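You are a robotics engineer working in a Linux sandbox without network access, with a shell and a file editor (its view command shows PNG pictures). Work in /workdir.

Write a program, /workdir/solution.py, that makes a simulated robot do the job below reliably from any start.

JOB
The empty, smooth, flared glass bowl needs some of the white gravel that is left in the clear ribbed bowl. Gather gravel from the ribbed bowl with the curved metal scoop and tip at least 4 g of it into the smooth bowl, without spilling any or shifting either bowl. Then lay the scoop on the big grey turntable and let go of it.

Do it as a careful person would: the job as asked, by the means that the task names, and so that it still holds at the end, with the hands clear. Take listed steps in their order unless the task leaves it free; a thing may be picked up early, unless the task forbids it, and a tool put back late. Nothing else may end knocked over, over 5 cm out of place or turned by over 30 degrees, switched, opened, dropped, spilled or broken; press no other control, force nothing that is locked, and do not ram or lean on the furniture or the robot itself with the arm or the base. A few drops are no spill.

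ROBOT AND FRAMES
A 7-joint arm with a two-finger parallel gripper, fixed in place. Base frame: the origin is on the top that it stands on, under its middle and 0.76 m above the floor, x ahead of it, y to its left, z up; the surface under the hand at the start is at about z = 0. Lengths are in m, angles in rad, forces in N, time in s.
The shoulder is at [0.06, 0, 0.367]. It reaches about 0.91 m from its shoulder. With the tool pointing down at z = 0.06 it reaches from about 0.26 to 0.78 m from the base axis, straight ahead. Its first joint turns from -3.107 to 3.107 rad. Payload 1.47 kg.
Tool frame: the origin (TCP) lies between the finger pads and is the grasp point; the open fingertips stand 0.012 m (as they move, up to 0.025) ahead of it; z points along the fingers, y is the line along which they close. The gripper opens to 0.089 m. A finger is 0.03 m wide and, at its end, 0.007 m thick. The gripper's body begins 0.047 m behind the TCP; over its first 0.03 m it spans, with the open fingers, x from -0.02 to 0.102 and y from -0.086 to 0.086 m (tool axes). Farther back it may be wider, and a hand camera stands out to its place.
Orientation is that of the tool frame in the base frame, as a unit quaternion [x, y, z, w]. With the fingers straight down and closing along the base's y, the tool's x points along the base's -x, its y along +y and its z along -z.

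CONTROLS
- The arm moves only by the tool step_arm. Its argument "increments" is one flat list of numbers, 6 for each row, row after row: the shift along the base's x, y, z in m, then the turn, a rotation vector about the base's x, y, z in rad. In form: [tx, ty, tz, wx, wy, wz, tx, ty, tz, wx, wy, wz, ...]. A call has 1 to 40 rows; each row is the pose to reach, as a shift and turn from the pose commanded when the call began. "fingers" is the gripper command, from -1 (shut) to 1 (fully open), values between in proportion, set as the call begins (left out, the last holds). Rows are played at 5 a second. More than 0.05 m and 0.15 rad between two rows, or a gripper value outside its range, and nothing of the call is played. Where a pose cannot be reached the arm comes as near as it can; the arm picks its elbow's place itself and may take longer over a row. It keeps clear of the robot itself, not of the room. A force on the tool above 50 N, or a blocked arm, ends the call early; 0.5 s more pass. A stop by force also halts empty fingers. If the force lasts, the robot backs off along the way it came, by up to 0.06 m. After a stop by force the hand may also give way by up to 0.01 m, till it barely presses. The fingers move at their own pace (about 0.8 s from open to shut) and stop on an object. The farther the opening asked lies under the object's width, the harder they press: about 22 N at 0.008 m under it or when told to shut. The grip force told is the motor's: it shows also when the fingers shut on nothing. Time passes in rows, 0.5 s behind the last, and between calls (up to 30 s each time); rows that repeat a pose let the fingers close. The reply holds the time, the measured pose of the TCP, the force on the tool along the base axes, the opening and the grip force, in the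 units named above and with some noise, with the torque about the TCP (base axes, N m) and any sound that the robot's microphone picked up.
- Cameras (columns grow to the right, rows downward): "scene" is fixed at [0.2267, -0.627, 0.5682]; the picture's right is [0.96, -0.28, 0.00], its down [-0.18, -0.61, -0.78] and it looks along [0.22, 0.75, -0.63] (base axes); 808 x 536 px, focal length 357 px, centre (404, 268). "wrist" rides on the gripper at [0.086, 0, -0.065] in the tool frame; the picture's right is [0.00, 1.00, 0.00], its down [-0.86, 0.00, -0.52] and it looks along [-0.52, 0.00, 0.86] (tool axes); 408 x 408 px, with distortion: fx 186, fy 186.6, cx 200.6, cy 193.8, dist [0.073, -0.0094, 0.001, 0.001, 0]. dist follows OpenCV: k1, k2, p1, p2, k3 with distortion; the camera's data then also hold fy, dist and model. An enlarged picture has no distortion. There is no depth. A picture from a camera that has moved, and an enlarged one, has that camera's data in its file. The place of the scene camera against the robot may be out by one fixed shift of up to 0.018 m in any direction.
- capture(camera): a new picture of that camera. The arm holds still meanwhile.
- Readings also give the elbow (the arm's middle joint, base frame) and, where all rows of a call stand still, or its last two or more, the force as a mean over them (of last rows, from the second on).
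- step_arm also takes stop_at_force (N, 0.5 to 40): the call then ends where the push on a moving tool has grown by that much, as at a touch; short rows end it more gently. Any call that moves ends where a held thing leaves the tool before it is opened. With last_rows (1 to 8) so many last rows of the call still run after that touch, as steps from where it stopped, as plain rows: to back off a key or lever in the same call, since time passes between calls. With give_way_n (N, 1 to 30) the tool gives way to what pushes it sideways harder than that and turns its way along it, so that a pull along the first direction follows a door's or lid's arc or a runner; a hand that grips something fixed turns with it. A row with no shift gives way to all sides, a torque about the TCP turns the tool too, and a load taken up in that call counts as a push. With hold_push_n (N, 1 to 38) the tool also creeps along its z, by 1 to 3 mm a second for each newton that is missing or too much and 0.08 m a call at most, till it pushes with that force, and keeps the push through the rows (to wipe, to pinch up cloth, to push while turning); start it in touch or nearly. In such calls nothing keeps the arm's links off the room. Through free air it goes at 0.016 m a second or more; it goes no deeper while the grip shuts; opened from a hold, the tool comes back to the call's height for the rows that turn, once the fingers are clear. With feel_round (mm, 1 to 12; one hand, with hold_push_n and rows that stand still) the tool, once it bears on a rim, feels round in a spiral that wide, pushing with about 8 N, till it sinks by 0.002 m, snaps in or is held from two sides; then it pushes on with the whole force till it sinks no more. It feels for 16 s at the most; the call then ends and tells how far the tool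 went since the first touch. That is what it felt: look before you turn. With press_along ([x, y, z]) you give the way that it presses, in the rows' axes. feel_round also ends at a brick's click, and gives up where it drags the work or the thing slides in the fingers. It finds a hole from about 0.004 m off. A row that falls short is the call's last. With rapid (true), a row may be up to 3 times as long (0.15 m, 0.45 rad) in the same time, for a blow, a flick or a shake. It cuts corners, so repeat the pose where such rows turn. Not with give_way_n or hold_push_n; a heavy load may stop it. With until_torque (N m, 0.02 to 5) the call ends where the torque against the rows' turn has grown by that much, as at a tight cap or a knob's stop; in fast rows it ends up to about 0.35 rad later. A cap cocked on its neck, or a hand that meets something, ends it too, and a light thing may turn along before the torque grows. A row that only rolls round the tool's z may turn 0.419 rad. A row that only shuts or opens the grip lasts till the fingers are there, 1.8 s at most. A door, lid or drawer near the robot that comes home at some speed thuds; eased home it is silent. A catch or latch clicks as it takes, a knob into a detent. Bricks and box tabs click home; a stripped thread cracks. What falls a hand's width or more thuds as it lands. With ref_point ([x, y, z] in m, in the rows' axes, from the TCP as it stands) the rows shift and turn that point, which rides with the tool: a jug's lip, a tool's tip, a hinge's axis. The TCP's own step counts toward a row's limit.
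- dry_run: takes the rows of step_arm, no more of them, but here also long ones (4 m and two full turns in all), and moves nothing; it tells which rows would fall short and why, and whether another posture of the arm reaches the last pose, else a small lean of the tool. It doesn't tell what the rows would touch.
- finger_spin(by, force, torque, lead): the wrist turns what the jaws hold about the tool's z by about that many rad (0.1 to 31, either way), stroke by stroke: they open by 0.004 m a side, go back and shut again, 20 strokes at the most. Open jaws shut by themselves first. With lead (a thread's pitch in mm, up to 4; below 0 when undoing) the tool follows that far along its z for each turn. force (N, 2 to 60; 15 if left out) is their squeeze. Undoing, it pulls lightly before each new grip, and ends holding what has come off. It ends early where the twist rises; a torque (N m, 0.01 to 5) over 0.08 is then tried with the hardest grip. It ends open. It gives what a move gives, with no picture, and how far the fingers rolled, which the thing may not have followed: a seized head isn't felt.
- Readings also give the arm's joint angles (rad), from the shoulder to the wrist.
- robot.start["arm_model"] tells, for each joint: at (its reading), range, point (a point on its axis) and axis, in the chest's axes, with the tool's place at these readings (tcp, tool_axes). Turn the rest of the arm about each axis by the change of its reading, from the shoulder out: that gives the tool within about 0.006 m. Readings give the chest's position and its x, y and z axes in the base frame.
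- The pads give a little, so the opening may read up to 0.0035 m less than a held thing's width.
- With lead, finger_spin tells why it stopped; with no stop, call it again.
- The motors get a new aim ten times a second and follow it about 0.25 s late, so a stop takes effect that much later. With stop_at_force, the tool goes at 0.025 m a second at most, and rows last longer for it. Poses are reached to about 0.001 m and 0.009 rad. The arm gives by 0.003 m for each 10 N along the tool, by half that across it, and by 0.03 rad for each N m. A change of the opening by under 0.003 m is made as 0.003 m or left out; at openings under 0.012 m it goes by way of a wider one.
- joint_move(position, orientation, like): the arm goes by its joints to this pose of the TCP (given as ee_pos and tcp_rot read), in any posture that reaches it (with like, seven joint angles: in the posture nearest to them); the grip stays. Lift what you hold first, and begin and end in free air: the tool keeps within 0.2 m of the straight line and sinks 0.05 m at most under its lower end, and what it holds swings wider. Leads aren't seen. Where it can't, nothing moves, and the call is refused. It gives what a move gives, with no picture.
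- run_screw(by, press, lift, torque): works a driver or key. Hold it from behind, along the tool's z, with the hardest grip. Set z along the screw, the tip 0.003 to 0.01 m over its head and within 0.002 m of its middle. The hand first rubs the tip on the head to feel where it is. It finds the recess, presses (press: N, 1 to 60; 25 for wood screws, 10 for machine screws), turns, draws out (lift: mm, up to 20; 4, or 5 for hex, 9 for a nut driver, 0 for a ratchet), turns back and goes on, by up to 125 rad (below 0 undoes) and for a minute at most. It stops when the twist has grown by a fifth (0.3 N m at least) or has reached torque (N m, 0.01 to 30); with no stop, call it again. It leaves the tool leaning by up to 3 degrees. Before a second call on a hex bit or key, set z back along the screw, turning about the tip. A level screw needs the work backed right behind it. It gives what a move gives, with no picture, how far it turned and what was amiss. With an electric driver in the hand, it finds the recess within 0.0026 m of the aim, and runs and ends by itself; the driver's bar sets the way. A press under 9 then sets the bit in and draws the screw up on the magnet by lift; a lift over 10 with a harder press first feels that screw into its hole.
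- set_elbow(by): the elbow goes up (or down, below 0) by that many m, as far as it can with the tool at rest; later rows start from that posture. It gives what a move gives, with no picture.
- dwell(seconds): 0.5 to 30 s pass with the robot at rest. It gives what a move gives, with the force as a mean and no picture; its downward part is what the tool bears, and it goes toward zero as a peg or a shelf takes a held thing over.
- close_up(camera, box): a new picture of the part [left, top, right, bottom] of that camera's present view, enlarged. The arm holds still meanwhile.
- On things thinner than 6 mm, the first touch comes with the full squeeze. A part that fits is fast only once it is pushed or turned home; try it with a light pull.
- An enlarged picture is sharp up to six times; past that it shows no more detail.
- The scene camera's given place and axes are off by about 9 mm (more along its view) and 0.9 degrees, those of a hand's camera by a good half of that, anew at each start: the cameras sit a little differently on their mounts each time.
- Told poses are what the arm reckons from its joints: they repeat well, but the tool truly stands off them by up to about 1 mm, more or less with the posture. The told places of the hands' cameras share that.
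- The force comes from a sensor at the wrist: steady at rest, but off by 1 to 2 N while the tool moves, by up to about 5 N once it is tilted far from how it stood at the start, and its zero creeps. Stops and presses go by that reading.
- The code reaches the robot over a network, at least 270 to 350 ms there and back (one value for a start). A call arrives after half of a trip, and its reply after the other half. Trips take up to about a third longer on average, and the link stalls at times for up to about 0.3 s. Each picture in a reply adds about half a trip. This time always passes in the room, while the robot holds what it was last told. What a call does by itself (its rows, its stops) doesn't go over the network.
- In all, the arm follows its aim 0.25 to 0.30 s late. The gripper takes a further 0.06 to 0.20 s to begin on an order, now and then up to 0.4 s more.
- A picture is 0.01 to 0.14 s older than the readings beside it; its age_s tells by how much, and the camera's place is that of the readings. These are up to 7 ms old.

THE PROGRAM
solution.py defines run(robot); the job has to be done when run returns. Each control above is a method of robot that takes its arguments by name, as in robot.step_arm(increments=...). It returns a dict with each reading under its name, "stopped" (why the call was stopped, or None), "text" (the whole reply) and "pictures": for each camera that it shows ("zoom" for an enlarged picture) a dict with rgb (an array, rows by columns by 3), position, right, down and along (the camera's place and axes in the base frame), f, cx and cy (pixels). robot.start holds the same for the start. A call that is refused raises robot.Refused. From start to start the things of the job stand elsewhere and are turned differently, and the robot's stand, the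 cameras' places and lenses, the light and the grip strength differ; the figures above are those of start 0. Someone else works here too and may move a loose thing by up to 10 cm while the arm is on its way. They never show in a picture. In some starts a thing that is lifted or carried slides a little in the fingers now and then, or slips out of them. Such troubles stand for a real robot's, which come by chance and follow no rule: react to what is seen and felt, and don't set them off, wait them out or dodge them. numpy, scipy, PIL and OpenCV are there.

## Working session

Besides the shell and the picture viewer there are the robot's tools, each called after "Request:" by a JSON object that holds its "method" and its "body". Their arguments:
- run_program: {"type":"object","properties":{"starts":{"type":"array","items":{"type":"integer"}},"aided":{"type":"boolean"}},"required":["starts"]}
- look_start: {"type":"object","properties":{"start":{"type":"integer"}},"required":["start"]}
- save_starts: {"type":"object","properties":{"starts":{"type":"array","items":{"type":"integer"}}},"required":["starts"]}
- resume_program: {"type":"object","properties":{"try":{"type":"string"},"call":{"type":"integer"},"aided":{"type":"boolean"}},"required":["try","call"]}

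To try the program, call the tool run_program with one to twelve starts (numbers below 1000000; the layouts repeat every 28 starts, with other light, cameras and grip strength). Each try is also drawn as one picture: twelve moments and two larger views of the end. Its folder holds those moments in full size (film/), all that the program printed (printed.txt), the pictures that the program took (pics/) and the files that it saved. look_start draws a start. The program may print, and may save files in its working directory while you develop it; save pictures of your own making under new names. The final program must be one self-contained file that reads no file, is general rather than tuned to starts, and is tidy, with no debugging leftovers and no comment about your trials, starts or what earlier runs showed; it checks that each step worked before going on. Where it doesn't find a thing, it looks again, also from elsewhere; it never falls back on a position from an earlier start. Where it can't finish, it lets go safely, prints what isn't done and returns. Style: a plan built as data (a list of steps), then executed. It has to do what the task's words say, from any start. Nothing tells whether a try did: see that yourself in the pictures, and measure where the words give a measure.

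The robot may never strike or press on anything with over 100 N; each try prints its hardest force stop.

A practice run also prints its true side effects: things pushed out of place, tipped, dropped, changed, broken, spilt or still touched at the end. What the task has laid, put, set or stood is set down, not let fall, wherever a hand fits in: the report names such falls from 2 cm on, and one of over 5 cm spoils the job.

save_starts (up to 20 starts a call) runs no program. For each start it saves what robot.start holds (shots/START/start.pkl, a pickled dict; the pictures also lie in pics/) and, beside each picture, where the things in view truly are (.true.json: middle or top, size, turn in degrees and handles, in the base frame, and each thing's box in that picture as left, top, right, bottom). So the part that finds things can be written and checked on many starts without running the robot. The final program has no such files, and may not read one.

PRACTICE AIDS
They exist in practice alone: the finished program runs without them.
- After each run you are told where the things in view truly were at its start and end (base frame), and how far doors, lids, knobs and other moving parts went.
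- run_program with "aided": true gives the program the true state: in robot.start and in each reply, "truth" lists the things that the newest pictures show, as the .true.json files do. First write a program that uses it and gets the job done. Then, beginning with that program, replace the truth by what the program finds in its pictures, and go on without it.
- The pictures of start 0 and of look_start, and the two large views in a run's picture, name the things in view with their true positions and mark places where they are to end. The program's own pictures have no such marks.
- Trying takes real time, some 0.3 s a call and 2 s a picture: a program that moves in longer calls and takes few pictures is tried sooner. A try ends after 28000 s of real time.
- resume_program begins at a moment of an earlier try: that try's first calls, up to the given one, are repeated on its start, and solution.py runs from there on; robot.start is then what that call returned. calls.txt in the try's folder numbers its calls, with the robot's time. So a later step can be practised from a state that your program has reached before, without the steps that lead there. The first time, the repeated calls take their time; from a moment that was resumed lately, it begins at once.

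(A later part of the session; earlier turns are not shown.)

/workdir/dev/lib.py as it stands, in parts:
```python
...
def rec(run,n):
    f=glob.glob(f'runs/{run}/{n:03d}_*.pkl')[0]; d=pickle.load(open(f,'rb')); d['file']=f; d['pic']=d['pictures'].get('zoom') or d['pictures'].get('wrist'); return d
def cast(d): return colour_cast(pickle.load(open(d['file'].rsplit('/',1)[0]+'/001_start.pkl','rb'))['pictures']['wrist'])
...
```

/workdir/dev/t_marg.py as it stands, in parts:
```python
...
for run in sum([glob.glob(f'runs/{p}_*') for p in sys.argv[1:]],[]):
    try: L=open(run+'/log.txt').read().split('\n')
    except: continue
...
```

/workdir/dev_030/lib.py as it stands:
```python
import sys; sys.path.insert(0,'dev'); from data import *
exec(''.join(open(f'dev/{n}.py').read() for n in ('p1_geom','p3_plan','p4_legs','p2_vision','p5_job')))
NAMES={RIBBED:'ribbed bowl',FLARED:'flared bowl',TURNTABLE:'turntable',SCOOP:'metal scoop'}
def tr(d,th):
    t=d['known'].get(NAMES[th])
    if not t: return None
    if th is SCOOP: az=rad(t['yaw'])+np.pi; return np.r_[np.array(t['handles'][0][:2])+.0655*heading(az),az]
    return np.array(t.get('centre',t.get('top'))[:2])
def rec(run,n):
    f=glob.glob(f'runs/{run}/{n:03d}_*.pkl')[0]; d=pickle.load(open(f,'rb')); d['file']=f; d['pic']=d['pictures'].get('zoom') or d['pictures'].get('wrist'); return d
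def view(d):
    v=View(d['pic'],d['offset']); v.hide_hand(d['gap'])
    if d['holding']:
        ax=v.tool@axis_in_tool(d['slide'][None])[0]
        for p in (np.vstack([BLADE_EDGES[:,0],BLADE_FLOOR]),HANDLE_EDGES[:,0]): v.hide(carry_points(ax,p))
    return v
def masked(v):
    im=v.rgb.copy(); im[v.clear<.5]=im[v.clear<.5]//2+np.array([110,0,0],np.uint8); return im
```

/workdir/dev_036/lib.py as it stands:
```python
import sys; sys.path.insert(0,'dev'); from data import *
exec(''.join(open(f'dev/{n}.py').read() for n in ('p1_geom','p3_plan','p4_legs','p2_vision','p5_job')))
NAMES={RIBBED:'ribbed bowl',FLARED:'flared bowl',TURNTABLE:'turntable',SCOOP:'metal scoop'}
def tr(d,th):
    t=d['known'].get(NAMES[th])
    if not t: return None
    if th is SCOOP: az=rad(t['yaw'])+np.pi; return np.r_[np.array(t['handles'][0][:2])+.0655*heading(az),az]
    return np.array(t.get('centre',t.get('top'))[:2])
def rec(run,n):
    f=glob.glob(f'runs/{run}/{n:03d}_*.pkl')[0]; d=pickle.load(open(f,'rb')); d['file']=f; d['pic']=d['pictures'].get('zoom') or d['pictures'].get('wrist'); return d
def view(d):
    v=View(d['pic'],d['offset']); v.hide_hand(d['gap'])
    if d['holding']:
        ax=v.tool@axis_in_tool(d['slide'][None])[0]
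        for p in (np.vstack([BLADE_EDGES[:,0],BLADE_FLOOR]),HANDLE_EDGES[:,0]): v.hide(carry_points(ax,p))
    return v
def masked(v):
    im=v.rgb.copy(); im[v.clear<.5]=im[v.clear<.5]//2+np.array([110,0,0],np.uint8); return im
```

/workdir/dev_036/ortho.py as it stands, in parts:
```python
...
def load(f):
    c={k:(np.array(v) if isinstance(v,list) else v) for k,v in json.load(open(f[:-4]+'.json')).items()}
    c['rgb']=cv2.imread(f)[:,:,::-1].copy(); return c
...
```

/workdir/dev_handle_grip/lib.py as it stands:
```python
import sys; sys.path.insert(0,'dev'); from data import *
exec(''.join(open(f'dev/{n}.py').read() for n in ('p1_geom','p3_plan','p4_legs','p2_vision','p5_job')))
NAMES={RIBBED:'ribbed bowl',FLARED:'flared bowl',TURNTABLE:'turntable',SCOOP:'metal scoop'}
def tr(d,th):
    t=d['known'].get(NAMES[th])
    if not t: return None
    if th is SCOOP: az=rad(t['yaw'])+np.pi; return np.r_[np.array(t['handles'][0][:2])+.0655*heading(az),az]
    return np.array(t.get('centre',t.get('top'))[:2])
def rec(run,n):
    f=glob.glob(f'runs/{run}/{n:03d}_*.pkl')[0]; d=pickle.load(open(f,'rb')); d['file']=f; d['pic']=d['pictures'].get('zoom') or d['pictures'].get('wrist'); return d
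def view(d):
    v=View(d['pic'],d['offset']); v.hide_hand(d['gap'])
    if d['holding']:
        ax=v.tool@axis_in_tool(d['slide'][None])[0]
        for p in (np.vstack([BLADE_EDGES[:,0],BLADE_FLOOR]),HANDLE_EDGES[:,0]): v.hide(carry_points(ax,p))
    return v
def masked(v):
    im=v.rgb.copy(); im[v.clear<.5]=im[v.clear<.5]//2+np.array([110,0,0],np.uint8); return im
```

Request:
{"method": "run_program", "body": {"starts": [412,414,415,416,417,418,419,420,421,422,423,424]}}

```text
start 412: the program ran to its end; ended at 99 s after 47 calls; force stops 0; side effects: none; picture: runs/046_start412/film.png
truly, at the start (base frame, m): metal scoop middle [0.677, 0.043, 0.021], turned 179.0 degrees; ribbed bowl middle [0.217, 0.332, 0.044], turned 96.0 degrees; flared bowl middle [0.482, 0.242, 0.047], turned 14.0 degrees; turntable top [0.792, 0.228, 0.027], turned 0.0 degrees; sheet of paper middle [0.59, 0.439, 0.003], its own corners [[0.468, 0.402, 0.016], [0.572, 0.311, 0.001], [0.715, 0.473, 0.001], [0.612, 0.563, 0.018]], 100% lying open; loaded glue stick middle [0.666, 0.482, 0.092], slid to 0.03 (shut 0.0, open 0.1); wire stand middle [0.629, 0.444, 0.015], turned to -0.0 degrees (shut 0.0, open 60.0); glue gun middle [0.647, 0.463, 0.031], turned 45.0 degrees; turntable plate middle [0.792, 0.228, 0.022], turned to 0.0 degrees (shut 0.0, open 360.0)
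truly, at the end (base frame, m): metal scoop middle [0.786, 0.228, 0.047], turned -165.0 degrees; ribbed bowl middle [0.217, 0.332, 0.044], turned 96.0 degrees; flared bowl middle [0.482, 0.242, 0.047], turned 14.0 degrees; turntable top [0.792, 0.228, 0.027], turned 0.0 degrees; turntable plate middle [0.792, 0.228, 0.022], turned to 0.0 degrees (shut 0.0, open 360.0); loaded glue stick middle [0.666, 0.482, 0.092], slid to 0.03 (shut 0.0, open 0.1); glue gun middle [0.647, 0.463, 0.031], turned 45.0 degrees; glue gun trigger middle [0.649, 0.465, 0.038], turned to -0.0 degrees (shut 0.0, open 18.0); wire stand middle [0.629, 0.444, 0.015], turned to -0.0 degrees (shut 0.0, open 60.0); round wooden plaque middle [1.0, 0.15, 0.006], turned 20.0 degrees; sheet of paper middle [0.59, 0.439, 0.003], its own corners [[0.468, 0.402, 0.016], [0.572, 0.311, 0.001], [0.715, 0.473, 0.001], [0.612, 0.563, 0.018]], 100% lying open; outlet switch middle [1.06, 0.272, 0.039], turned to 14.0 degrees (shut -14.0, open 14.0); glue gun plug middle [1.06, 0.35, 0.041], turned 0.0 degrees
truly, parts that move: loaded glue stick slides from 0 (shut) to 100 (open) mm: 30 at the start, 30 to 30 on the way, 30 at the end; wire stand turns from 0 (shut) to 60 (open) degrees: -0 at the start, -0 to -0 on the way, -0 at the end; turntable plate turns from 0 (shut) to 360 (open) degrees: 0 at the start, 0 to 0.1 on the way, 0 at the end; gold can trigger turns from 0 (shut) to 17 (open) degrees: -0 at the start, -0 to -0 on the way, -0 at the end; glue gun trigger turns from 0 (shut) to 18 (open) degrees: -0 at the start, -0 to -0 on the way, -0 at the end; outlet switch turns from -14 (shut) to 14 (open) degrees: 14 at the start, 14 to 14 on the way, 14 at the end
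Done: about 20 g of gravel show in the smooth bowl, and the scoop lies on the turntable.

start 414: the program ran to its end; ended at 102 s after 49 calls; force stops 0; side effects: none; picture: runs/046_start414/film.png
truly, at the start (base frame, m): metal scoop middle [0.534, 0.034, 0.021], turned -105.0 degrees; ribbed bowl middle [0.167, 0.369, 0.044], turned -164.0 degrees; flared bowl middle [0.458, 0.265, 0.047], turned 95.0 degrees; turntable top [0.742, 0.278, 0.027], turned 0.0 degrees; sheet of paper middle [0.54, 0.489, 0.003], its own corners [[0.418, 0.452, 0.016], [0.522, 0.361, 0.001], [0.665, 0.523, 0.001], [0.562, 0.613, 0.018]], 100% lying open; wire stand middle [0.579, 0.494, 0.015], turned to -0.0 degrees (shut 0.0, open 60.0); black spray paint can middle [0.17, 0.64, 0.114], turned 0.0 degrees; loaded glue stick middle [0.616, 0.532, 0.092], slid to 0.03 (shut 0.0, open 0.1); glue gun middle [0.597, 0.513, 0.031], turned 45.0 degrees; glue gun trigger middle [0.599, 0.515, 0.038], turned to -0.0 degrees (shut 0.0, open 18.0); gold spray paint can middle [0.29, 0.71, 0.114], turned 40.0 degrees; large wooden ball middle [0.435, 0.687, 0.017], turned 0.0 degrees; large wooden ball middle [0.464, 0.685, 0.017], turned -134.0 degrees; large wooden ball middle [0.493, 0.683, 0.017], turned 92.0 degrees; large wooden ball middle [0.441, 0.715, 0.017], turned 23.0 degrees; ball tray middle [0.48, 0.7, 0.012], turned -4.0 degrees
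truly, at the end (base frame, m): metal scoop middle [0.742, 0.281, 0.047], turned -136.0 degrees; ribbed bowl middle [0.167, 0.369, 0.044], turned -164.0 degrees; flared bowl middle [0.458, 0.265, 0.047], turned 95.0 degrees; turntable top [0.742, 0.278, 0.027], turned -1.0 degrees; turntable plate middle [0.742, 0.278, 0.022], turned to -0.6 degrees (shut 0.0, open 360.0); loaded glue stick middle [0.616, 0.532, 0.092], slid to 0.03 (shut 0.0, open 0.1); glue gun middle [0.597, 0.513, 0.031], turned 45.0 degrees; glue gun trigger middle [0.599, 0.515, 0.038], turned to -0.0 degrees (shut 0.0, open 18.0); round wooden plaque middle [0.95, 0.2, 0.006], turned 20.0 degrees; wire stand middle [0.579, 0.494, 0.015], turned to -0.0 degrees (shut 0.0, open 60.0); outlet switch middle [1.01, 0.322, 0.039], turned to 14.0 degrees (shut -14.0, open 14.0); sheet of paper middle [0.54, 0.489, 0.003], its own corners [[0.418, 0.452, 0.016], [0.522, 0.361, 0.001], [0.665, 0.523, 0.001], [0.562, 0.613, 0.018]], 100% lying open; glue gun plug middle [1.01, 0.4, 0.041], turned 0.0 degrees
truly, parts that move: wire stand turns from 0 (shut) to 60 (open) degrees: -0 at the start, -0 to -0 on the way, -0 at the end; loaded glue stick slides from 0 (shut) to 100 (open) mm: 30 at the start, 30 to 30 on the way, 30 at the end; glue gun trigger turns from 0 (shut) to 18 (open) degrees: -0 at the start, -0 to -0 on the way, -0 at the end; gold can trigger turns from 0 (shut) to 17 (open) degrees: -0 at the start, -0 to -0 on the way, -0 at the end; turntable plate turns from 0 (shut) to 360 (open) degrees: 0 at the start, -0.6 to 0 on the way, -0.6 at the end; outlet switch turns from -14 (shut) to 14 (open) degrees: 14 at the start, 14 to 14 on the way, 14 at the end
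Done: about 13 g of gravel show in the smooth bowl, and the scoop lies on the turntable.

start 415: the program ran to its end; ended at 103 s after 49 calls; force stops 0; side effects: none; picture: runs/046_start415/film.png
truly, at the start (base frame, m): metal scoop middle [0.63, 0.026, 0.021], turned -86.0 degrees; ribbed bowl middle [0.223, 0.365, 0.044], turned -83.0 degrees; flared bowl middle [0.524, 0.308, 0.047], turned 15.0 degrees; turntable top [0.792, 0.278, 0.027], turned 0.0 degrees; black spray paint can middle [0.22, 0.64, 0.114], turned 0.0 degrees; gold can trigger middle [0.316, 0.69, 0.201], turned to -0.0 degrees (shut 0.0, open 17.0); gold spray paint can middle [0.34, 0.71, 0.114], turned 40.0 degrees; small clay pot middle [0.11, 0.705, 0.04], turned 0.0 degrees; bag of wooden balls middle [-0.134, 0.322, 0.007], its own corners [[-0.092, 0.253, 0.006], [-0.054, 0.317, 0.004], [-0.175, 0.39, 0.007], [-0.213, 0.326, 0.008]], 96% lying open
truly, at the end (base frame, m): metal scoop middle [0.795, 0.283, 0.047], turned -180.0 degrees; ribbed bowl middle [0.223, 0.365, 0.044], turned -83.0 degrees; flared bowl middle [0.524, 0.308, 0.047], turned 15.0 degrees; turntable top [0.792, 0.278, 0.027], turned 0.0 degrees; turntable plate middle [0.792, 0.278, 0.022], turned to -0.3 degrees (shut 0.0, open 360.0); loaded glue stick middle [0.666, 0.532, 0.092], slid to 0.03 (shut 0.0, open 0.1); glue gun middle [0.647, 0.513, 0.031], turned 45.0 degrees; glue gun trigger middle [0.649, 0.515, 0.038], turned to -0.0 degrees (shut 0.0, open 18.0); wire stand middle [0.629, 0.494, 0.015], turned to -0.0 degrees (shut 0.0, open 60.0); sheet of paper middle [0.59, 0.489, 0.003], its own corners [[0.468, 0.452, 0.016], [0.572, 0.361, 0.001], [0.715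, 0.523, 0.001], [0.612, 0.613, 0.018]], 100% lying open; round wooden plaque middle [1.0, 0.2, 0.006], turned 20.0 degrees; outlet switch middle [1.06, 0.322, 0.039], turned to 14.0 degrees (shut -14.0, open 14.0); glue gun plug middle [1.06, 0.4, 0.041], turned 0.0 degrees; glue gun cord middle [0.877, 0.553, 0.011]
truly, parts that move: gold can trigger turns from 0 (shut) to 17 (open) degrees: -0 at the start, -0 to -0 on the way, -0 at the end; black can trigger turns from 0 (shut) to 17 (open) degrees: -0 at the start, -0 to -0 on the way, -0 at the end; loaded glue stick slides from 0 (shut) to 100 (open) mm: 30 at the start, 30 to 30 on the way, 30 at the end; glue gun trigger turns from 0 (shut) to 18 (open) degrees: -0 at the start, -0 to -0 on the way, -0 at the end; wire stand turns from 0 (shut) to 60 (open) degrees: -0 at the start, -0 to -0 on the way, -0 at the end; turntable plate turns from 0 (shut) to 360 (open) degrees: 0 at the start, -0.7 to 0 on the way, -0.3 at the end; outlet switch turns from -14 (shut) to 14 (open) degrees: 14 at the start, 14 to 14 on the way, 14 at the end
Done: about 8 g of gravel show in the smooth bowl, and the scoop lies on the turntable.

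start 416: the program ran to its end; ended at 96 s after 47 calls; force stops 0; side effects: none; picture: runs/046_start416/film.png
truly, at the start (base frame, m): metal scoop middle [0.265, 0.281, 0.021], turned 21.0 degrees; ribbed bowl middle [0.806, 0.399, 0.044], turned -135.0 degrees; flared bowl middle [0.631, 0.235, 0.047], turned -62.0 degrees; turntable top [0.414, 0.021, 0.027], turned -135.0 degrees; turntable plate middle [0.414, 0.021, 0.022], turned to 0.0 degrees (shut 0.0, open 360.0)
truly, at the end (base frame, m): metal scoop middle [0.424, 0.023, 0.047], turned 106.0 degrees; ribbed bowl middle [0.806, 0.399, 0.044], turned -135.0 degrees; flared bowl middle [0.631, 0.235, 0.047], turned -62.0 degrees; turntable top [0.414, 0.021, 0.027], turned -135.0 degrees; turntable plate middle [0.414, 0.021, 0.022], turned to 0.1 degrees (shut 0.0, open 360.0); loaded glue stick middle [0.683, -0.069, 0.092], slid to 0.03 (shut 0.0, open 0.1); glue gun middle [0.683, -0.042, 0.031], turned -90.0 degrees; round wooden plaque middle [0.212, -0.071, 0.006], turned -115.0 degrees; glue gun trigger middle [0.683, -0.045, 0.038], turned to -0.0 degrees (shut 0.0, open 18.0); wire stand middle [0.683, -0.016, 0.015], turned to -0.0 degrees (shut 0.0, open 60.0); outlet switch middle [0.256, -0.2, 0.039], turned to 14.0 degrees (shut -14.0, open 14.0); sheet of paper middle [0.706, 0.015, 0.003], its own corners [[0.766, 0.127, 0.016], [0.629, 0.118, 0.001], [0.642, -0.097, 0.001], [0.779, -0.089, 0.018]], 100% lying open; glue gun plug middle [0.311, -0.254, 0.041], turned -135.0 degrees
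truly, parts that move: turntable plate turns from 0 (shut) to 360 (open) degrees: 0 at the start, 0 to 0.3 on the way, 0.1 at the end; loaded glue stick slides from 0 (shut) to 100 (open) mm: 30 at the start, 30 to 30 on the way, 30 at the end; wire stand turns from 0 (shut) to 60 (open) degrees: -0 at the start, -0 to -0 on the way, -0 at the end; glue gun trigger turns from 0 (shut) to 18 (open) degrees: -0 at the start, -0 to -0 on the way, -0 at the end; outlet switch turns from -14 (shut) to 14 (open) degrees: 14 at the start, 14 to 14 on the way, 14 at the end
Done: about 11 g of gravel show in the smooth bowl, and the scoop lies on the turntable.

start 417: the program ran to its end; ended at 105 s after 50 calls; force stops 0; side effects: none; picture: runs/046_start417/film.png
truly, at the start (base frame, m): metal scoop middle [0.475, 0.035, 0.021], turned -167.0 degrees; ribbed bowl middle [0.211, 0.325, 0.044], turned -40.0 degrees; flared bowl middle [0.46, 0.29, 0.047], turned 0.0 degrees; turntable top [0.792, 0.278, 0.027], turned 0.0 degrees; black spray paint can middle [0.22, 0.64, 0.114], turned 0.0 degrees; gold spray paint can middle [0.34, 0.71, 0.114], turned 40.0 degrees
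truly, at the end (base frame, m): metal scoop middle [0.784, 0.281, 0.047], turned -135.0 degrees; ribbed bowl middle [0.211, 0.325, 0.044], turned -40.0 degrees; flared bowl middle [0.46, 0.29, 0.047], turned 0.0 degrees; turntable top [0.792, 0.278, 0.027], turned 0.0 degrees; turntable plate middle [0.792, 0.278, 0.022], turned to 0.2 degrees (shut 0.0, open 360.0); loaded glue stick middle [0.666, 0.532, 0.092], slid to 0.03 (shut 0.0, open 0.1); round wooden plaque middle [1.0, 0.2, 0.006], turned 20.0 degrees; glue gun middle [0.647, 0.513, 0.031], turned 45.0 degrees; glue gun trigger middle [0.649, 0.515, 0.038], turned to -0.0 degrees (shut 0.0, open 18.0); outlet switch middle [1.06, 0.322, 0.039], turned to 14.0 degrees (shut -14.0, open 14.0); wire stand middle [0.629, 0.494, 0.015], turned to -0.0 degrees (shut 0.0, open 60.0); glue gun plug middle [1.06, 0.4, 0.041], turned 0.0 degrees; sheet of paper middle [0.59, 0.489, 0.003], its own corners [[0.468, 0.452, 0.016], [0.572, 0.361, 0.001], [0.715, 0.523, 0.001], [0.612, 0.613, 0.018]], 100% lying open
truly, parts that move: black can trigger turns from 0 (shut) to 17 (open) degrees: -0 at the start, -0 to -0 on the way, -0 at the end; gold can trigger turns from 0 (shut) to 17 (open) degrees: -0 at the start, -0 to -0 on the way, -0 at the end; loaded glue stick slides from 0 (shut) to 100 (open) mm: 30 at the start, 30 to 30 on the way, 30 at the end; wire stand turns from 0 (shut) to 60 (open) degrees: -0 at the start, -0 to -0 on the way, -0 at the end; glue gun trigger turns from 0 (shut) to 18 (open) degrees: -0 at the start, -0 to -0 on the way, -0 at the end; turntable plate turns from 0 (shut) to 360 (open) degrees: 0 at the start, -0.1 to 0.2 on the way, 0.2 at the end; outlet switch turns from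 -14 (shut) to 14 (open) degrees: 14 at the start, 14 to 14 on the way, 14 at the end
Done: about 9 g of gravel show in the smooth bowl, and the scoop lies on the turntable.

start 418: the program ran to its end; ended at 110 s after 53 calls; force stops 0; side effects: none; picture: runs/046_start418/film.png
truly, at the start (base frame, m): metal scoop middle [0.728, -0.078, 0.021], turned -95.0 degrees; ribbed bowl middle [0.287, 0.244, 0.044], turned -172.0 degrees; flared bowl middle [0.56, 0.189, 0.047], turned -75.0 degrees; turntable top [0.842, 0.228, 0.027], turned 0.0 degrees
truly, at the end (base frame, m): metal scoop middle [0.842, 0.233, 0.047], turned -150.0 degrees; ribbed bowl middle [0.287, 0.244, 0.044], turned -172.0 degrees; flared bowl middle [0.56, 0.189, 0.047], turned -75.0 degrees; turntable top [0.842, 0.228, 0.027], turned 1.0 degrees; turntable plate middle [0.842, 0.228, 0.022], turned to 0.9 degrees (shut 0.0, open 360.0); loaded glue stick middle [0.716, 0.482, 0.092], slid to 0.03 (shut 0.0, open 0.1); glue gun middle [0.697, 0.463, 0.031], turned 45.0 degrees; glue gun trigger middle [0.699, 0.465, 0.038], turned to -0.0 degrees (shut 0.0, open 18.0); round wooden plaque middle [1.05, 0.15, 0.006], turned 20.0 degrees; wire stand middle [0.679, 0.444, 0.015], turned to -0.0 degrees (shut 0.0, open 60.0); outlet switch middle [1.11, 0.272, 0.039], turned to 14.0 degrees (shut -14.0, open 14.0); sheet of paper middle [0.64, 0.439, 0.003], its own corners [[0.518, 0.402, 0.016], [0.622, 0.311, 0.001], [0.765, 0.473, 0.001], [0.662, 0.563, 0.018]], 100% lying open; glue gun plug middle [1.11, 0.35, 0.041], turned 0.0 degrees
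truly, parts that move: turntable plate turns from 0 (shut) to 360 (open) degrees: 0 at the start, 0 to 1 on the way, 0.9 at the end; wire stand turns from 0 (shut) to 60 (open) degrees: -0 at the start, -0 to -0 on the way, -0 at the end; glue gun trigger turns from 0 (shut) to 18 (open) degrees: -0 at the start, -0 to -0 on the way, -0 at the end; loaded glue stick slides from 0 (shut) to 100 (open) mm: 30 at the start, 30 to 30 on the way, 30 at the end; outlet switch turns from -14 (shut) to 14 (open) degrees: 14 at the start, 14 to 14 on the way, 14 at the end
Done: about 20 g of gravel show in the smooth bowl, and the scoop lies on the turntable.

start 419: the program ran to its end; ended at 105 s after 50 calls; force stops 0; side effects: none; picture: runs/046_start419/film.png
truly, at the start (base frame, m): metal scoop middle [0.518, 0.056, 0.021], turned 121.0 degrees; ribbed bowl middle [0.076, 0.455, 0.044], turned -68.0 degrees; flared bowl middle [0.37, 0.307, 0.047], turned -99.0 degrees; turntable top [0.692, 0.278, 0.027], turned 0.0 degrees
truly, at the end (base frame, m): metal scoop middle [0.694, 0.281, 0.047], turned -89.0 degrees; ribbed bowl middle [0.076, 0.455, 0.044], turned -68.0 degrees; flared bowl middle [0.37, 0.307, 0.047], turned -100.0 degrees; turntable top [0.692, 0.278, 0.027], turned -1.0 degrees; turntable plate middle [0.692, 0.278, 0.022], turned to -1.3 degrees (shut 0.0, open 360.0); round wooden plaque middle [0.9, 0.2, 0.006], turned 20.0 degrees; outlet switch middle [0.96, 0.322, 0.039], turned to 14.0 degrees (shut -14.0, open 14.0); loaded glue stick middle [0.566, 0.532, 0.092], slid to 0.03 (shut 0.0, open 0.1); glue gun plug middle [0.96, 0.4, 0.041], turned 0.0 degrees; glue gun middle [0.547, 0.513, 0.031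], turned 45.0 degrees; glue gun trigger middle [0.549, 0.515, 0.038], turned to -0.0 degrees (shut 0.0, open 18.0); wire stand middle [0.529, 0.494, 0.015], turned to -0.0 degrees (shut 0.0, open 60.0)
truly, parts that move: gold can trigger turns from 0 (shut) to 17 (open) degrees: -0 at the start, -0 to -0 on the way, -0 at the end; loaded glue stick slides from 0 (shut) to 100 (open) mm: 30 at the start, 30 to 30 on the way, 30 at the end; wire stand turns from 0 (shut) to 60 (open) degrees: -0 at the start, -0 to -0 on the way, -0 at the end; turntable plate turns from 0 (shut) to 360 (open) degrees: 0 at the start, -1.3 to 0 on the way, -1.3 at the end; black can trigger turns from 0 (shut) to 17 (open) degrees: -0 at the start, -0 to -0 on the way, -0 at the end; outlet switch turns from -14 (shut) to 14 (open) degrees: 14 at the start, 14 to 14 on the way, 14 at the end; glue gun trigger turns from 0 (shut) to 18 (open) degrees: -0 at the start, -0 to -0 on the way, -0 at the end
Done: about 14 g of gravel show in the smooth bowl, and the scoop lies on the turntable.

start 420: the program ran to its end; ended at 115 s after 57 calls; force stops 0; side effects: none; picture: runs/046_start420/film.png
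truly, at the start (base frame, m): metal scoop middle [0.796, -0.006, 0.021], turned -162.0 degrees; ribbed bowl middle [0.325, 0.26, 0.044], turned 5.0 degrees; flared bowl middle [0.597, 0.283, 0.047], turned 32.0 degrees; turntable top [0.842, 0.278, 0.027], turned 0.0 degrees; black spray paint can middle [0.27, 0.64, 0.114], turned 0.0 degrees; sheet of paper middle [0.64, 0.489, 0.003], its own corners [[0.518, 0.452, 0.016], [0.622, 0.361, 0.001], [0.765, 0.523, 0.001], [0.662, 0.613, 0.018]], 100% lying open; wire stand middle [0.679, 0.494, 0.015], turned to -0.0 degrees (shut 0.0, open 60.0)
truly, at the end (base frame, m): metal scoop middle [0.837, 0.286, 0.047], turned -150.0 degrees; ribbed bowl middle [0.325, 0.26, 0.044], turned 5.0 degrees; flared bowl middle [0.597, 0.283, 0.047], turned 32.0 degrees; turntable top [0.842, 0.278, 0.027], turned -1.0 degrees; turntable plate middle [0.842, 0.278, 0.022], turned to -1.2 degrees (shut 0.0, open 360.0); loaded glue stick middle [0.716, 0.532, 0.092], slid to 0.03 (shut 0.0, open 0.1); glue gun middle [0.697, 0.513, 0.031], turned 45.0 degrees; glue gun trigger middle [0.699, 0.515, 0.038], turned to -0.0 degrees (shut 0.0, open 18.0); wire stand middle [0.679, 0.494, 0.015], turned to -0.0 degrees (shut 0.0, open 60.0); round wooden plaque middle [1.05, 0.2, 0.006], turned 20.0 degrees; sheet of paper middle [0.64, 0.489, 0.003], its own corners [[0.518, 0.452, 0.016], [0.622, 0.361, 0.001], [0.765, 0.523, 0.001], [0.662, 0.613, 0.018]], 100% lying open; outlet switch middle [1.11, 0.322, 0.039], turned to 14.0 degrees (shut -14.0, open 14.0); glue gun plug middle [1.11, 0.4, 0.041], turned 0.0 degrees
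truly, parts that move: wire stand turns from 0 (shut) to 60 (open) degrees: -0 at the start, -0 to -0 on the way, -0 at the end; turntable plate turns from 0 (shut) to 360 (open) degrees: 0 at the start, -1.2 to 0 on the way, -1.2 at the end; outlet switch turns from -14 (shut) to 14 (open) degrees: 14 at the start, 14 to 14 on the way, 14 at the end; loaded glue stick slides from 0 (shut) to 100 (open) mm: 30 at the start, 30 to 30 on the way, 30 at the end; glue gun trigger turns from 0 (shut) to 18 (open) degrees: -0 at the start, -0 to -0 on the way, -0 at the end
   SOUND ['heard: thud']
Could not take the scoop: the scoop has left the fingers.
Done: about 9 g of gravel show in the smooth bowl, and the scoop lies on the turntable.

start 421: the program ran to its end; ended at 110 s after 53 calls; force stops 0; side effects: none; picture: runs/046_start421/film.png
truly, at the start (base frame, m): metal scoop middle [0.492, -0.02, 0.021], turned 8.0 degrees; ribbed bowl middle [0.083, 0.37, 0.044], turned 101.0 degrees; flared bowl middle [0.399, 0.251, 0.047], turned -65.0 degrees; turntable top [0.742, 0.278, 0.027], turned 0.0 degrees; black spray paint can middle [0.17, 0.64, 0.114], turned 0.0 degrees; gold can trigger middle [0.266, 0.69, 0.201], turned to -0.0 degrees (shut 0.0, open 17.0); gold spray paint can middle [0.29, 0.71, 0.114], turned 40.0 degrees; sheet of paper middle [0.54, 0.489, 0.003], its own corners [[0.418, 0.452, 0.016], [0.522, 0.361, 0.001], [0.665, 0.523, 0.001], [0.562, 0.613, 0.018]], 100% lying open; small clay pot middle [0.06, 0.705, 0.04], turned 0.0 degrees
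truly, at the end (base frame, m): metal scoop middle [0.743, 0.279, 0.047], turned -150.0 degrees; ribbed bowl middle [0.083, 0.37, 0.044], turned 101.0 degrees; flared bowl middle [0.399, 0.251, 0.047], turned -65.0 degrees; turntable top [0.742, 0.278, 0.027], turned -1.0 degrees; turntable plate middle [0.742, 0.278, 0.022], turned to -0.7 degrees (shut 0.0, open 360.0); loaded glue stick middle [0.616, 0.532, 0.092], slid to 0.03 (shut 0.0, open 0.1); glue gun middle [0.597, 0.513, 0.031], turned 45.0 degrees; glue gun trigger middle [0.599, 0.515, 0.038], turned to -0.0 degrees (shut 0.0, open 18.0); wire stand middle [0.579, 0.494, 0.015], turned to -0.0 degrees (shut 0.0, open 60.0); round wooden plaque middle [0.95, 0.2, 0.006], turned 20.0 degrees; sheet of paper middle [0.54, 0.489, 0.003], its own corners [[0.418, 0.452, 0.016], [0.522, 0.361, 0.001], [0.665, 0.523, 0.001], [0.562, 0.613, 0.018]], 100% lying open; outlet switch middle [1.01, 0.322, 0.039], turned to 14.0 degrees (shut -14.0, open 14.0); glue gun plug middle [1.01, 0.4, 0.041], turned 0.0 degrees; glue gun cord middle [0.827, 0.553, 0.011]
truly, parts that move: gold can trigger turns from 0 (shut) to 17 (open) degrees: -0 at the start, -0 to -0 on the way, -0 at the end; loaded glue stick slides from 0 (shut) to 100 (open) mm: 30 at the start, 30 to 30 on the way, 30 at the end; wire stand turns from 0 (shut) to 60 (open) degrees: -0 at the start, -0 to -0 on the way, -0 at the end; glue gun trigger turns from 0 (shut) to 18 (open) degrees: -0 at the start, -0 to -0 on the way, -0 at the end; turntable plate turns from 0 (shut) to 360 (open) degrees: 0 at the start, -0.8 to 0 on the way, -0.7 at the end; outlet switch turns from -14 (shut) to 14 (open) degrees: 14 at the start, 14 to 14 on the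 way, 14 at the end
Done: about 10 g of gravel show in the smooth bowl, and the scoop lies on the turntable.

start 422: the program ran to its end; ended at 102 s after 49 calls; force stops 0; side effects: none; picture: runs/046_start422/film.png
truly, at the start (base frame, m): metal scoop middle [0.599, -0.046, 0.021], turned -145.0 degrees; ribbed bowl middle [0.206, 0.344, 0.044], turned -73.0 degrees; flared bowl middle [0.488, 0.197, 0.047], turned -130.0 degrees; turntable top [0.742, 0.228, 0.027], turned 0.0 degrees; sheet of paper middle [0.54, 0.439, 0.003], its own corners [[0.418, 0.402, 0.016], [0.522, 0.311, 0.001], [0.665, 0.473, 0.001], [0.562, 0.563, 0.018]], 100% lying open; gold can trigger middle [0.266, 0.64, 0.201], turned to -0.0 degrees (shut 0.0, open 17.0); loaded glue stick middle [0.616, 0.482, 0.092], slid to 0.03 (shut 0.0, open 0.1); glue gun middle [0.597, 0.463, 0.031], turned 45.0 degrees; wire stand middle [0.579, 0.444, 0.015], turned to -0.0 degrees (shut 0.0, open 60.0); black spray paint can middle [0.17, 0.59, 0.114], turned 0.0 degrees; gold spray paint can middle [0.29, 0.66, 0.114], turned 40.0 degrees; large wooden ball middle [0.435, 0.637, 0.017], turned 0.0 degrees; large wooden ball middle [0.464, 0.635, 0.017], turned -134.0 degrees; large wooden ball middle [0.493, 0.633, 0.017], turned 92.0 degrees; large wooden ball middle [0.441, 0.665, 0.017], turned 23.0 degrees; ball tray middle [0.48, 0.65, 0.012], turned -4.0 degrees
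truly, at the end (base frame, m): metal scoop middle [0.738, 0.239, 0.047], turned -135.0 degrees; ribbed bowl middle [0.206, 0.344, 0.044], turned -73.0 degrees; flared bowl middle [0.488, 0.197, 0.047], turned -130.0 degrees; turntable top [0.742, 0.228, 0.027], turned 0.0 degrees; turntable plate middle [0.742, 0.228, 0.022], turned to -0.0 degrees (shut 0.0, open 360.0); loaded glue stick middle [0.616, 0.482, 0.092], slid to 0.03 (shut 0.0, open 0.1); glue gun middle [0.597, 0.463, 0.031], turned 45.0 degrees; glue gun trigger middle [0.599, 0.465, 0.038], turned to -0.0 degrees (shut 0.0, open 18.0); wire stand middle [0.579, 0.444, 0.015], turned to -0.0 degrees (shut 0.0, open 60.0); round wooden plaque middle [0.95, 0.15, 0.006], turned 20.0 degrees; sheet of paper middle [0.54, 0.439, 0.003], its own corners [[0.418, 0.402, 0.016], [0.522, 0.311, 0.001], [0.665, 0.473, 0.001], [0.562, 0.563, 0.018]], 100% lying open; outlet switch middle [1.01, 0.272, 0.039], turned to 14.0 degrees (shut -14.0, open 14.0); glue gun plug middle [1.01, 0.35, 0.041], turned 0.0 degrees; glue gun cord middle [0.827, 0.503, 0.011]
truly, parts that move: gold can trigger turns from 0 (shut) to 17 (open) degrees: -0 at the start, -0 to -0 on the way, -0 at the end; loaded glue stick slides from 0 (shut) to 100 (open) mm: 30 at the start, 30 to 30 on the way, 30 at the end; wire stand turns from 0 (shut) to 60 (open) degrees: -0 at the start, -0 to -0 on the way, -0 at the end; glue gun trigger turns from 0 (shut) to 18 (open) degrees: -0 at the start, -0 to -0 on the way, -0 at the end; turntable plate turns from 0 (shut) to 360 (open) degrees: 0 at the start, 0 to 0 on the way, -0 at the end; outlet switch turns from -14 (shut) to 14 (open) degrees: 14 at the start, 14 to 14 on the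 way, 14 at the end
Done: about 15 g of gravel show in the smooth bowl, and the scoop lies on the turntable.

start 423: the program ran to its end; ended at 102 s after 51 calls; force stops 0; side effects: none; picture: runs/046_start423/film.png
truly, at the start (base frame, m): metal scoop middle [0.62, 0.009, 0.021], turned -122.0 degrees; ribbed bowl middle [0.266, 0.373, 0.044], turned -114.0 degrees; flared bowl middle [0.533, 0.258, 0.047], turned -83.0 degrees; turntable top [0.842, 0.278, 0.027], turned 0.0 degrees; black spray paint can middle [0.27, 0.64, 0.114], turned 0.0 degrees; gold spray paint can middle [0.39, 0.71, 0.114], turned 40.0 degrees; sheet of paper middle [0.64, 0.489, 0.003], its own corners [[0.518, 0.452, 0.016], [0.622, 0.361, 0.001], [0.765, 0.523, 0.001], [0.662, 0.613, 0.018]], 100% lying open; wire stand middle [0.679, 0.494, 0.015], turned to -0.0 degrees (shut 0.0, open 60.0)
truly, at the end (base frame, m): metal scoop middle [0.834, 0.285, 0.047], turned -151.0 degrees; ribbed bowl middle [0.266, 0.373, 0.044], turned -114.0 degrees; flared bowl middle [0.533, 0.258, 0.047], turned -83.0 degrees; turntable top [0.842, 0.278, 0.027], turned -2.0 degrees; turntable plate middle [0.842, 0.278, 0.022], turned to -1.8 degrees (shut 0.0, open 360.0); loaded glue stick middle [0.716, 0.532, 0.092], slid to 0.03 (shut 0.0, open 0.1); glue gun middle [0.697, 0.513, 0.031], turned 45.0 degrees; glue gun trigger middle [0.699, 0.515, 0.038], turned to -0.0 degrees (shut 0.0, open 18.0); wire stand middle [0.679, 0.494, 0.015], turned to -0.0 degrees (shut 0.0, open 60.0); round wooden plaque middle [1.05, 0.2, 0.006], turned 20.0 degrees; sheet of paper middle [0.64, 0.489, 0.003], its own corners [[0.518, 0.452, 0.016], [0.622, 0.361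, 0.001], [0.765, 0.523, 0.001], [0.662, 0.613, 0.018]], 100% lying open; outlet switch middle [1.11, 0.322, 0.039], turned to 14.0 degrees (shut -14.0, open 14.0); glue gun plug middle [1.11, 0.4, 0.041], turned 0.0 degrees
truly, parts that move: wire stand turns from 0 (shut) to 60 (open) degrees: -0 at the start, -0 to -0 on the way, -0 at the end; black can trigger turns from 0 (shut) to 17 (open) degrees: -0 at the start, -0 to -0 on the way, -0 at the end; gold can trigger turns from 0 (shut) to 17 (open) degrees: -0 at the start, -0 to -0 on the way, -0 at the end; loaded glue stick slides from 0 (shut) to 100 (open) mm: 30 at the start, 30 to 30 on the way, 30 at the end; glue gun trigger turns from 0 (shut) to 18 (open) degrees: -0 at the start, -0 to -0 on the way, -0 at the end; turntable plate turns from 0 (shut) to 360 (open) degrees: 0 at the start, -1.8 to 0 on the way, -1.8 at the end; outlet switch turns from -14 (shut) to 14 (open) degrees: 14 at the start, 14 to 14 on the way, 14 at the end
Done: about 11 g of gravel show in the smooth bowl, and the scoop lies on the turntable.

start 424: the program ran to its end; ended at 99 s after 47 calls; force stops 0; side effects: none; picture: runs/046_start424/film.png
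truly, at the start (base frame, m): metal scoop middle [0.561, 0.035, 0.021], turned -77.0 degrees; ribbed bowl middle [0.178, 0.42, 0.044], turned -176.0 degrees; flared bowl middle [0.429, 0.295, 0.047], turned -97.0 degrees; turntable top [0.742, 0.278, 0.027], turned 0.0 degrees; sheet of paper middle [0.54, 0.489, 0.003], its own corners [[0.418, 0.452, 0.016], [0.522, 0.361, 0.001], [0.665, 0.523, 0.001], [0.562, 0.613, 0.018]], 100% lying open; black spray paint can middle [0.17, 0.64, 0.114], turned 0.0 degrees; wire stand middle [0.579, 0.494, 0.015], turned to -0.0 degrees (shut 0.0, open 60.0); glue gun middle [0.597, 0.513, 0.031], turned 45.0 degrees; loaded glue stick middle [0.616, 0.532, 0.092], slid to 0.03 (shut 0.0, open 0.1); glue gun trigger middle [0.599, 0.515, 0.038], turned to -0.0 degrees (shut 0.0, open 18.0)
truly, at the end (base frame, m): metal scoop middle [0.751, 0.29, 0.047], turned -135.0 degrees; ribbed bowl middle [0.178, 0.42, 0.044], turned -176.0 degrees; flared bowl middle [0.429, 0.295, 0.047], turned -97.0 degrees; turntable top [0.742, 0.278, 0.027], turned 1.0 degrees; turntable plate middle [0.742, 0.278, 0.022], turned to 0.9 degrees (shut 0.0, open 360.0); loaded glue stick middle [0.616, 0.532, 0.092], slid to 0.03 (shut 0.0, open 0.1); round wooden plaque middle [0.95, 0.2, 0.006], turned 20.0 degrees; glue gun middle [0.597, 0.513, 0.031], turned 45.0 degrees; outlet switch middle [1.01, 0.322, 0.039], turned to 14.0 degrees (shut -14.0, open 14.0); glue gun trigger middle [0.599, 0.515, 0.038], turned to -0.0 degrees (shut 0.0, open 18.0); wire stand middle [0.579, 0.494, 0.015], turned to -0.0 degrees (shut 0.0, open 60.0); glue gun plug middle [1.01, 0.4, 0.041], turned 0.0 degrees; sheet of paper middle [0.54, 0.489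, 0.003], its own corners [[0.418, 0.452, 0.016], [0.522, 0.361, 0.001], [0.665, 0.523, 0.001], [0.562, 0.613, 0.018]], 100% lying open
truly, parts that move: wire stand turns from 0 (shut) to 60 (open) degrees: -0 at the start, -0 to -0 on the way, -0 at the end; loaded glue stick slides from 0 (shut) to 100 (open) mm: 30 at the start, 30 to 30 on the way, 30 at the end; glue gun trigger turns from 0 (shut) to 18 (open) degrees: -0 at the start, -0 to -0 on the way, -0 at the end; gold can trigger turns from 0 (shut) to 17 (open) degrees: -0 at the start, -0 to -0 on the way, -0 at the end; turntable plate turns from 0 (shut) to 360 (open) degrees: 0 at the start, 0 to 0.9 on the way, 0.9 at the end; outlet switch turns from -14 (shut) to 14 (open) degrees: 14 at the start, 14 to 14 on the way, 14 at the end
Done: about 23 g of gravel show in the smooth bowl, and the scoop lies on the turntable.
```

```bash
cd /workdir; cat > dev/loads.py <<'E'
import sys,re; sys.path.insert(0,'dev')
from lib import *
A,B=[],[]
for d in sorted(glob.glob(f'runs/{sys.argv[1]}_start*')):
    L=open(d+'/log.txt').read(); tag=d.split('start')[1]
    x=pickle.load(open(sorted(glob.glob(d+'/*_gather.pkl'))[-1],'rb')); im=cv2.resize(np.asarray(x['pictures']['zoom']['rgb'])[10:250,84:324],(280,280)).copy()
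    cv2.putText(im,tag+' load '+','.join(re.findall(r'count_load -> (\d+)',L)),(5,270),0,.6,(255,255,0),2); A.append(im)
    x=pickle.load(open(sorted(glob.glob(d+'/*_measure.pkl'))[-1],'rb')); im=np.asarray(x['pictures']['zoom']['rgb']); n=len(im); im=cv2.resize(im[n//6:-n//6,n//6:-n//6],(280,280)).copy()
    cv2.putText(im,tag+' seen '+','.join(re.findall(r'count_pebbles -> (\d+)',L)),(5,270),0,.6,(255,0,0),2); B.append(im)
while len(A)%6: A.append(A[0]*0); B.append(A[0]*0)
cv2.imwrite('/tmp/m.png',np.vstack([np.hstack(X[i:i+6]) for i in range(0,len(A),6) for X in (A,B)])[...,::-1])
E
python3 dev/loads.py 046; for d in runs/046_start*; do echo -n "${d##*/} lost $(grep -c "left the fingers" $d/log.txt) ahead: "; grep slide $d/log.txt | sed -E 's/.*slide \[ *([-0-9.e+]+).*/\1/' | tr '\n' ' '; echo; done
```

```text
046_start412 lost 0 ahead: 0.1 7.2 5.4 4.3 5.7 4. 
046_start414 lost 0 ahead: -0.2 3. 1.5 2.3 4.9 4.9 
046_start415 lost 0 ahead: -1.9 -2. -2.7 -2.4 -2.1 -2.7 
046_start416 lost 0 ahead: -1.9 -2.3 -3.4 -3.2 -2.6 -3.3 
046_start417 lost 0 ahead: -0.1 -0.1 -1.1 -0.2 -0.4 -1. 
046_start418 lost 0 ahead: -0.6 0.7 -0.7 -0.4 0.2 3.3 
046_start419 lost 0 ahead: -1.6 -1.9 -2.8 -2.7 -2.3 -2.7 
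046_start420 lost 1 ahead: -1. -1.5 4.9 4.2 3.2 8.6 13.8 
046_start421 lost 0 ahead: -0.1 0.2 -1. -0.8 -0.9 -0.9 
046_start422 lost 0 ahead: -0.6 -0.7 -1.5 -1.4 -1.2 -1.7 
046_start423 lost 0 ahead: -1.4 -1.8 -2.7 -2.5 -2. -2.7 
046_start424 lost 0 ahead: -1.7 4.5 6.5 15.4 23. 34.9 
```

View /tmp/m.png

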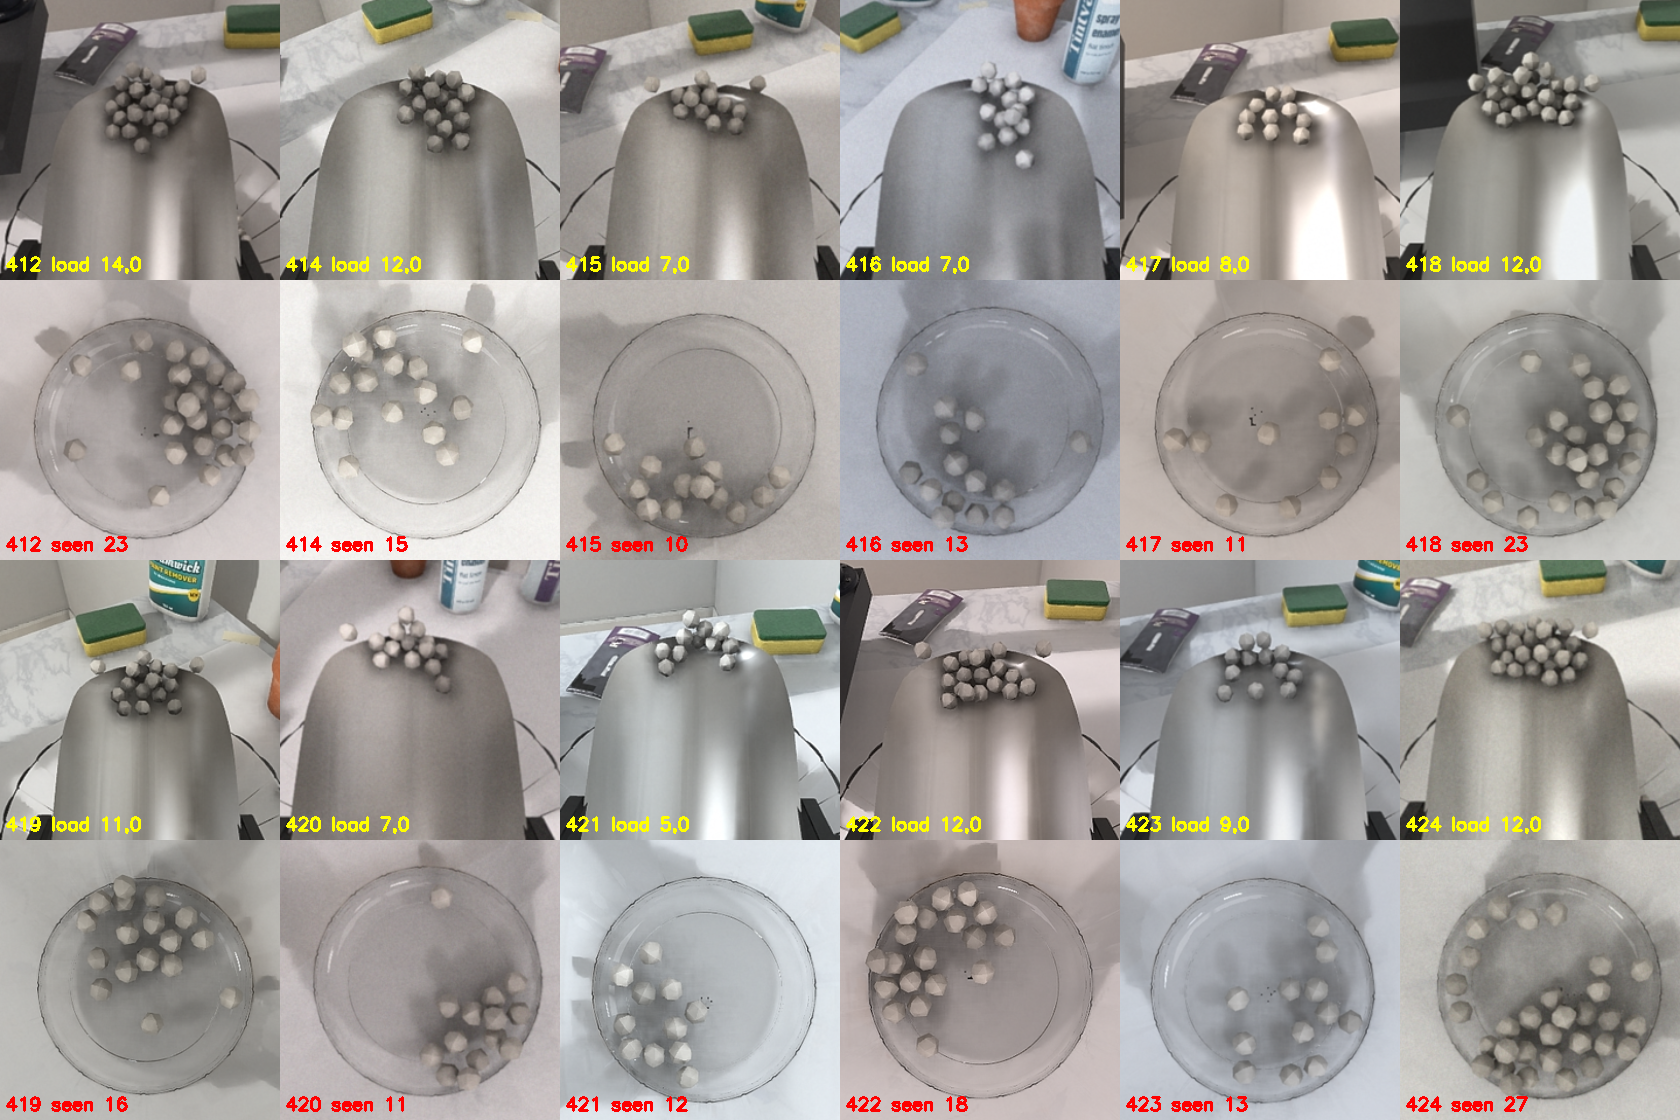

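Request:
{"method": "run_program", "body": {"starts": [400,402]}}

```text
start 400: the simulator could not run this start; take another

start 402: the simulator could not run this start; take another
```

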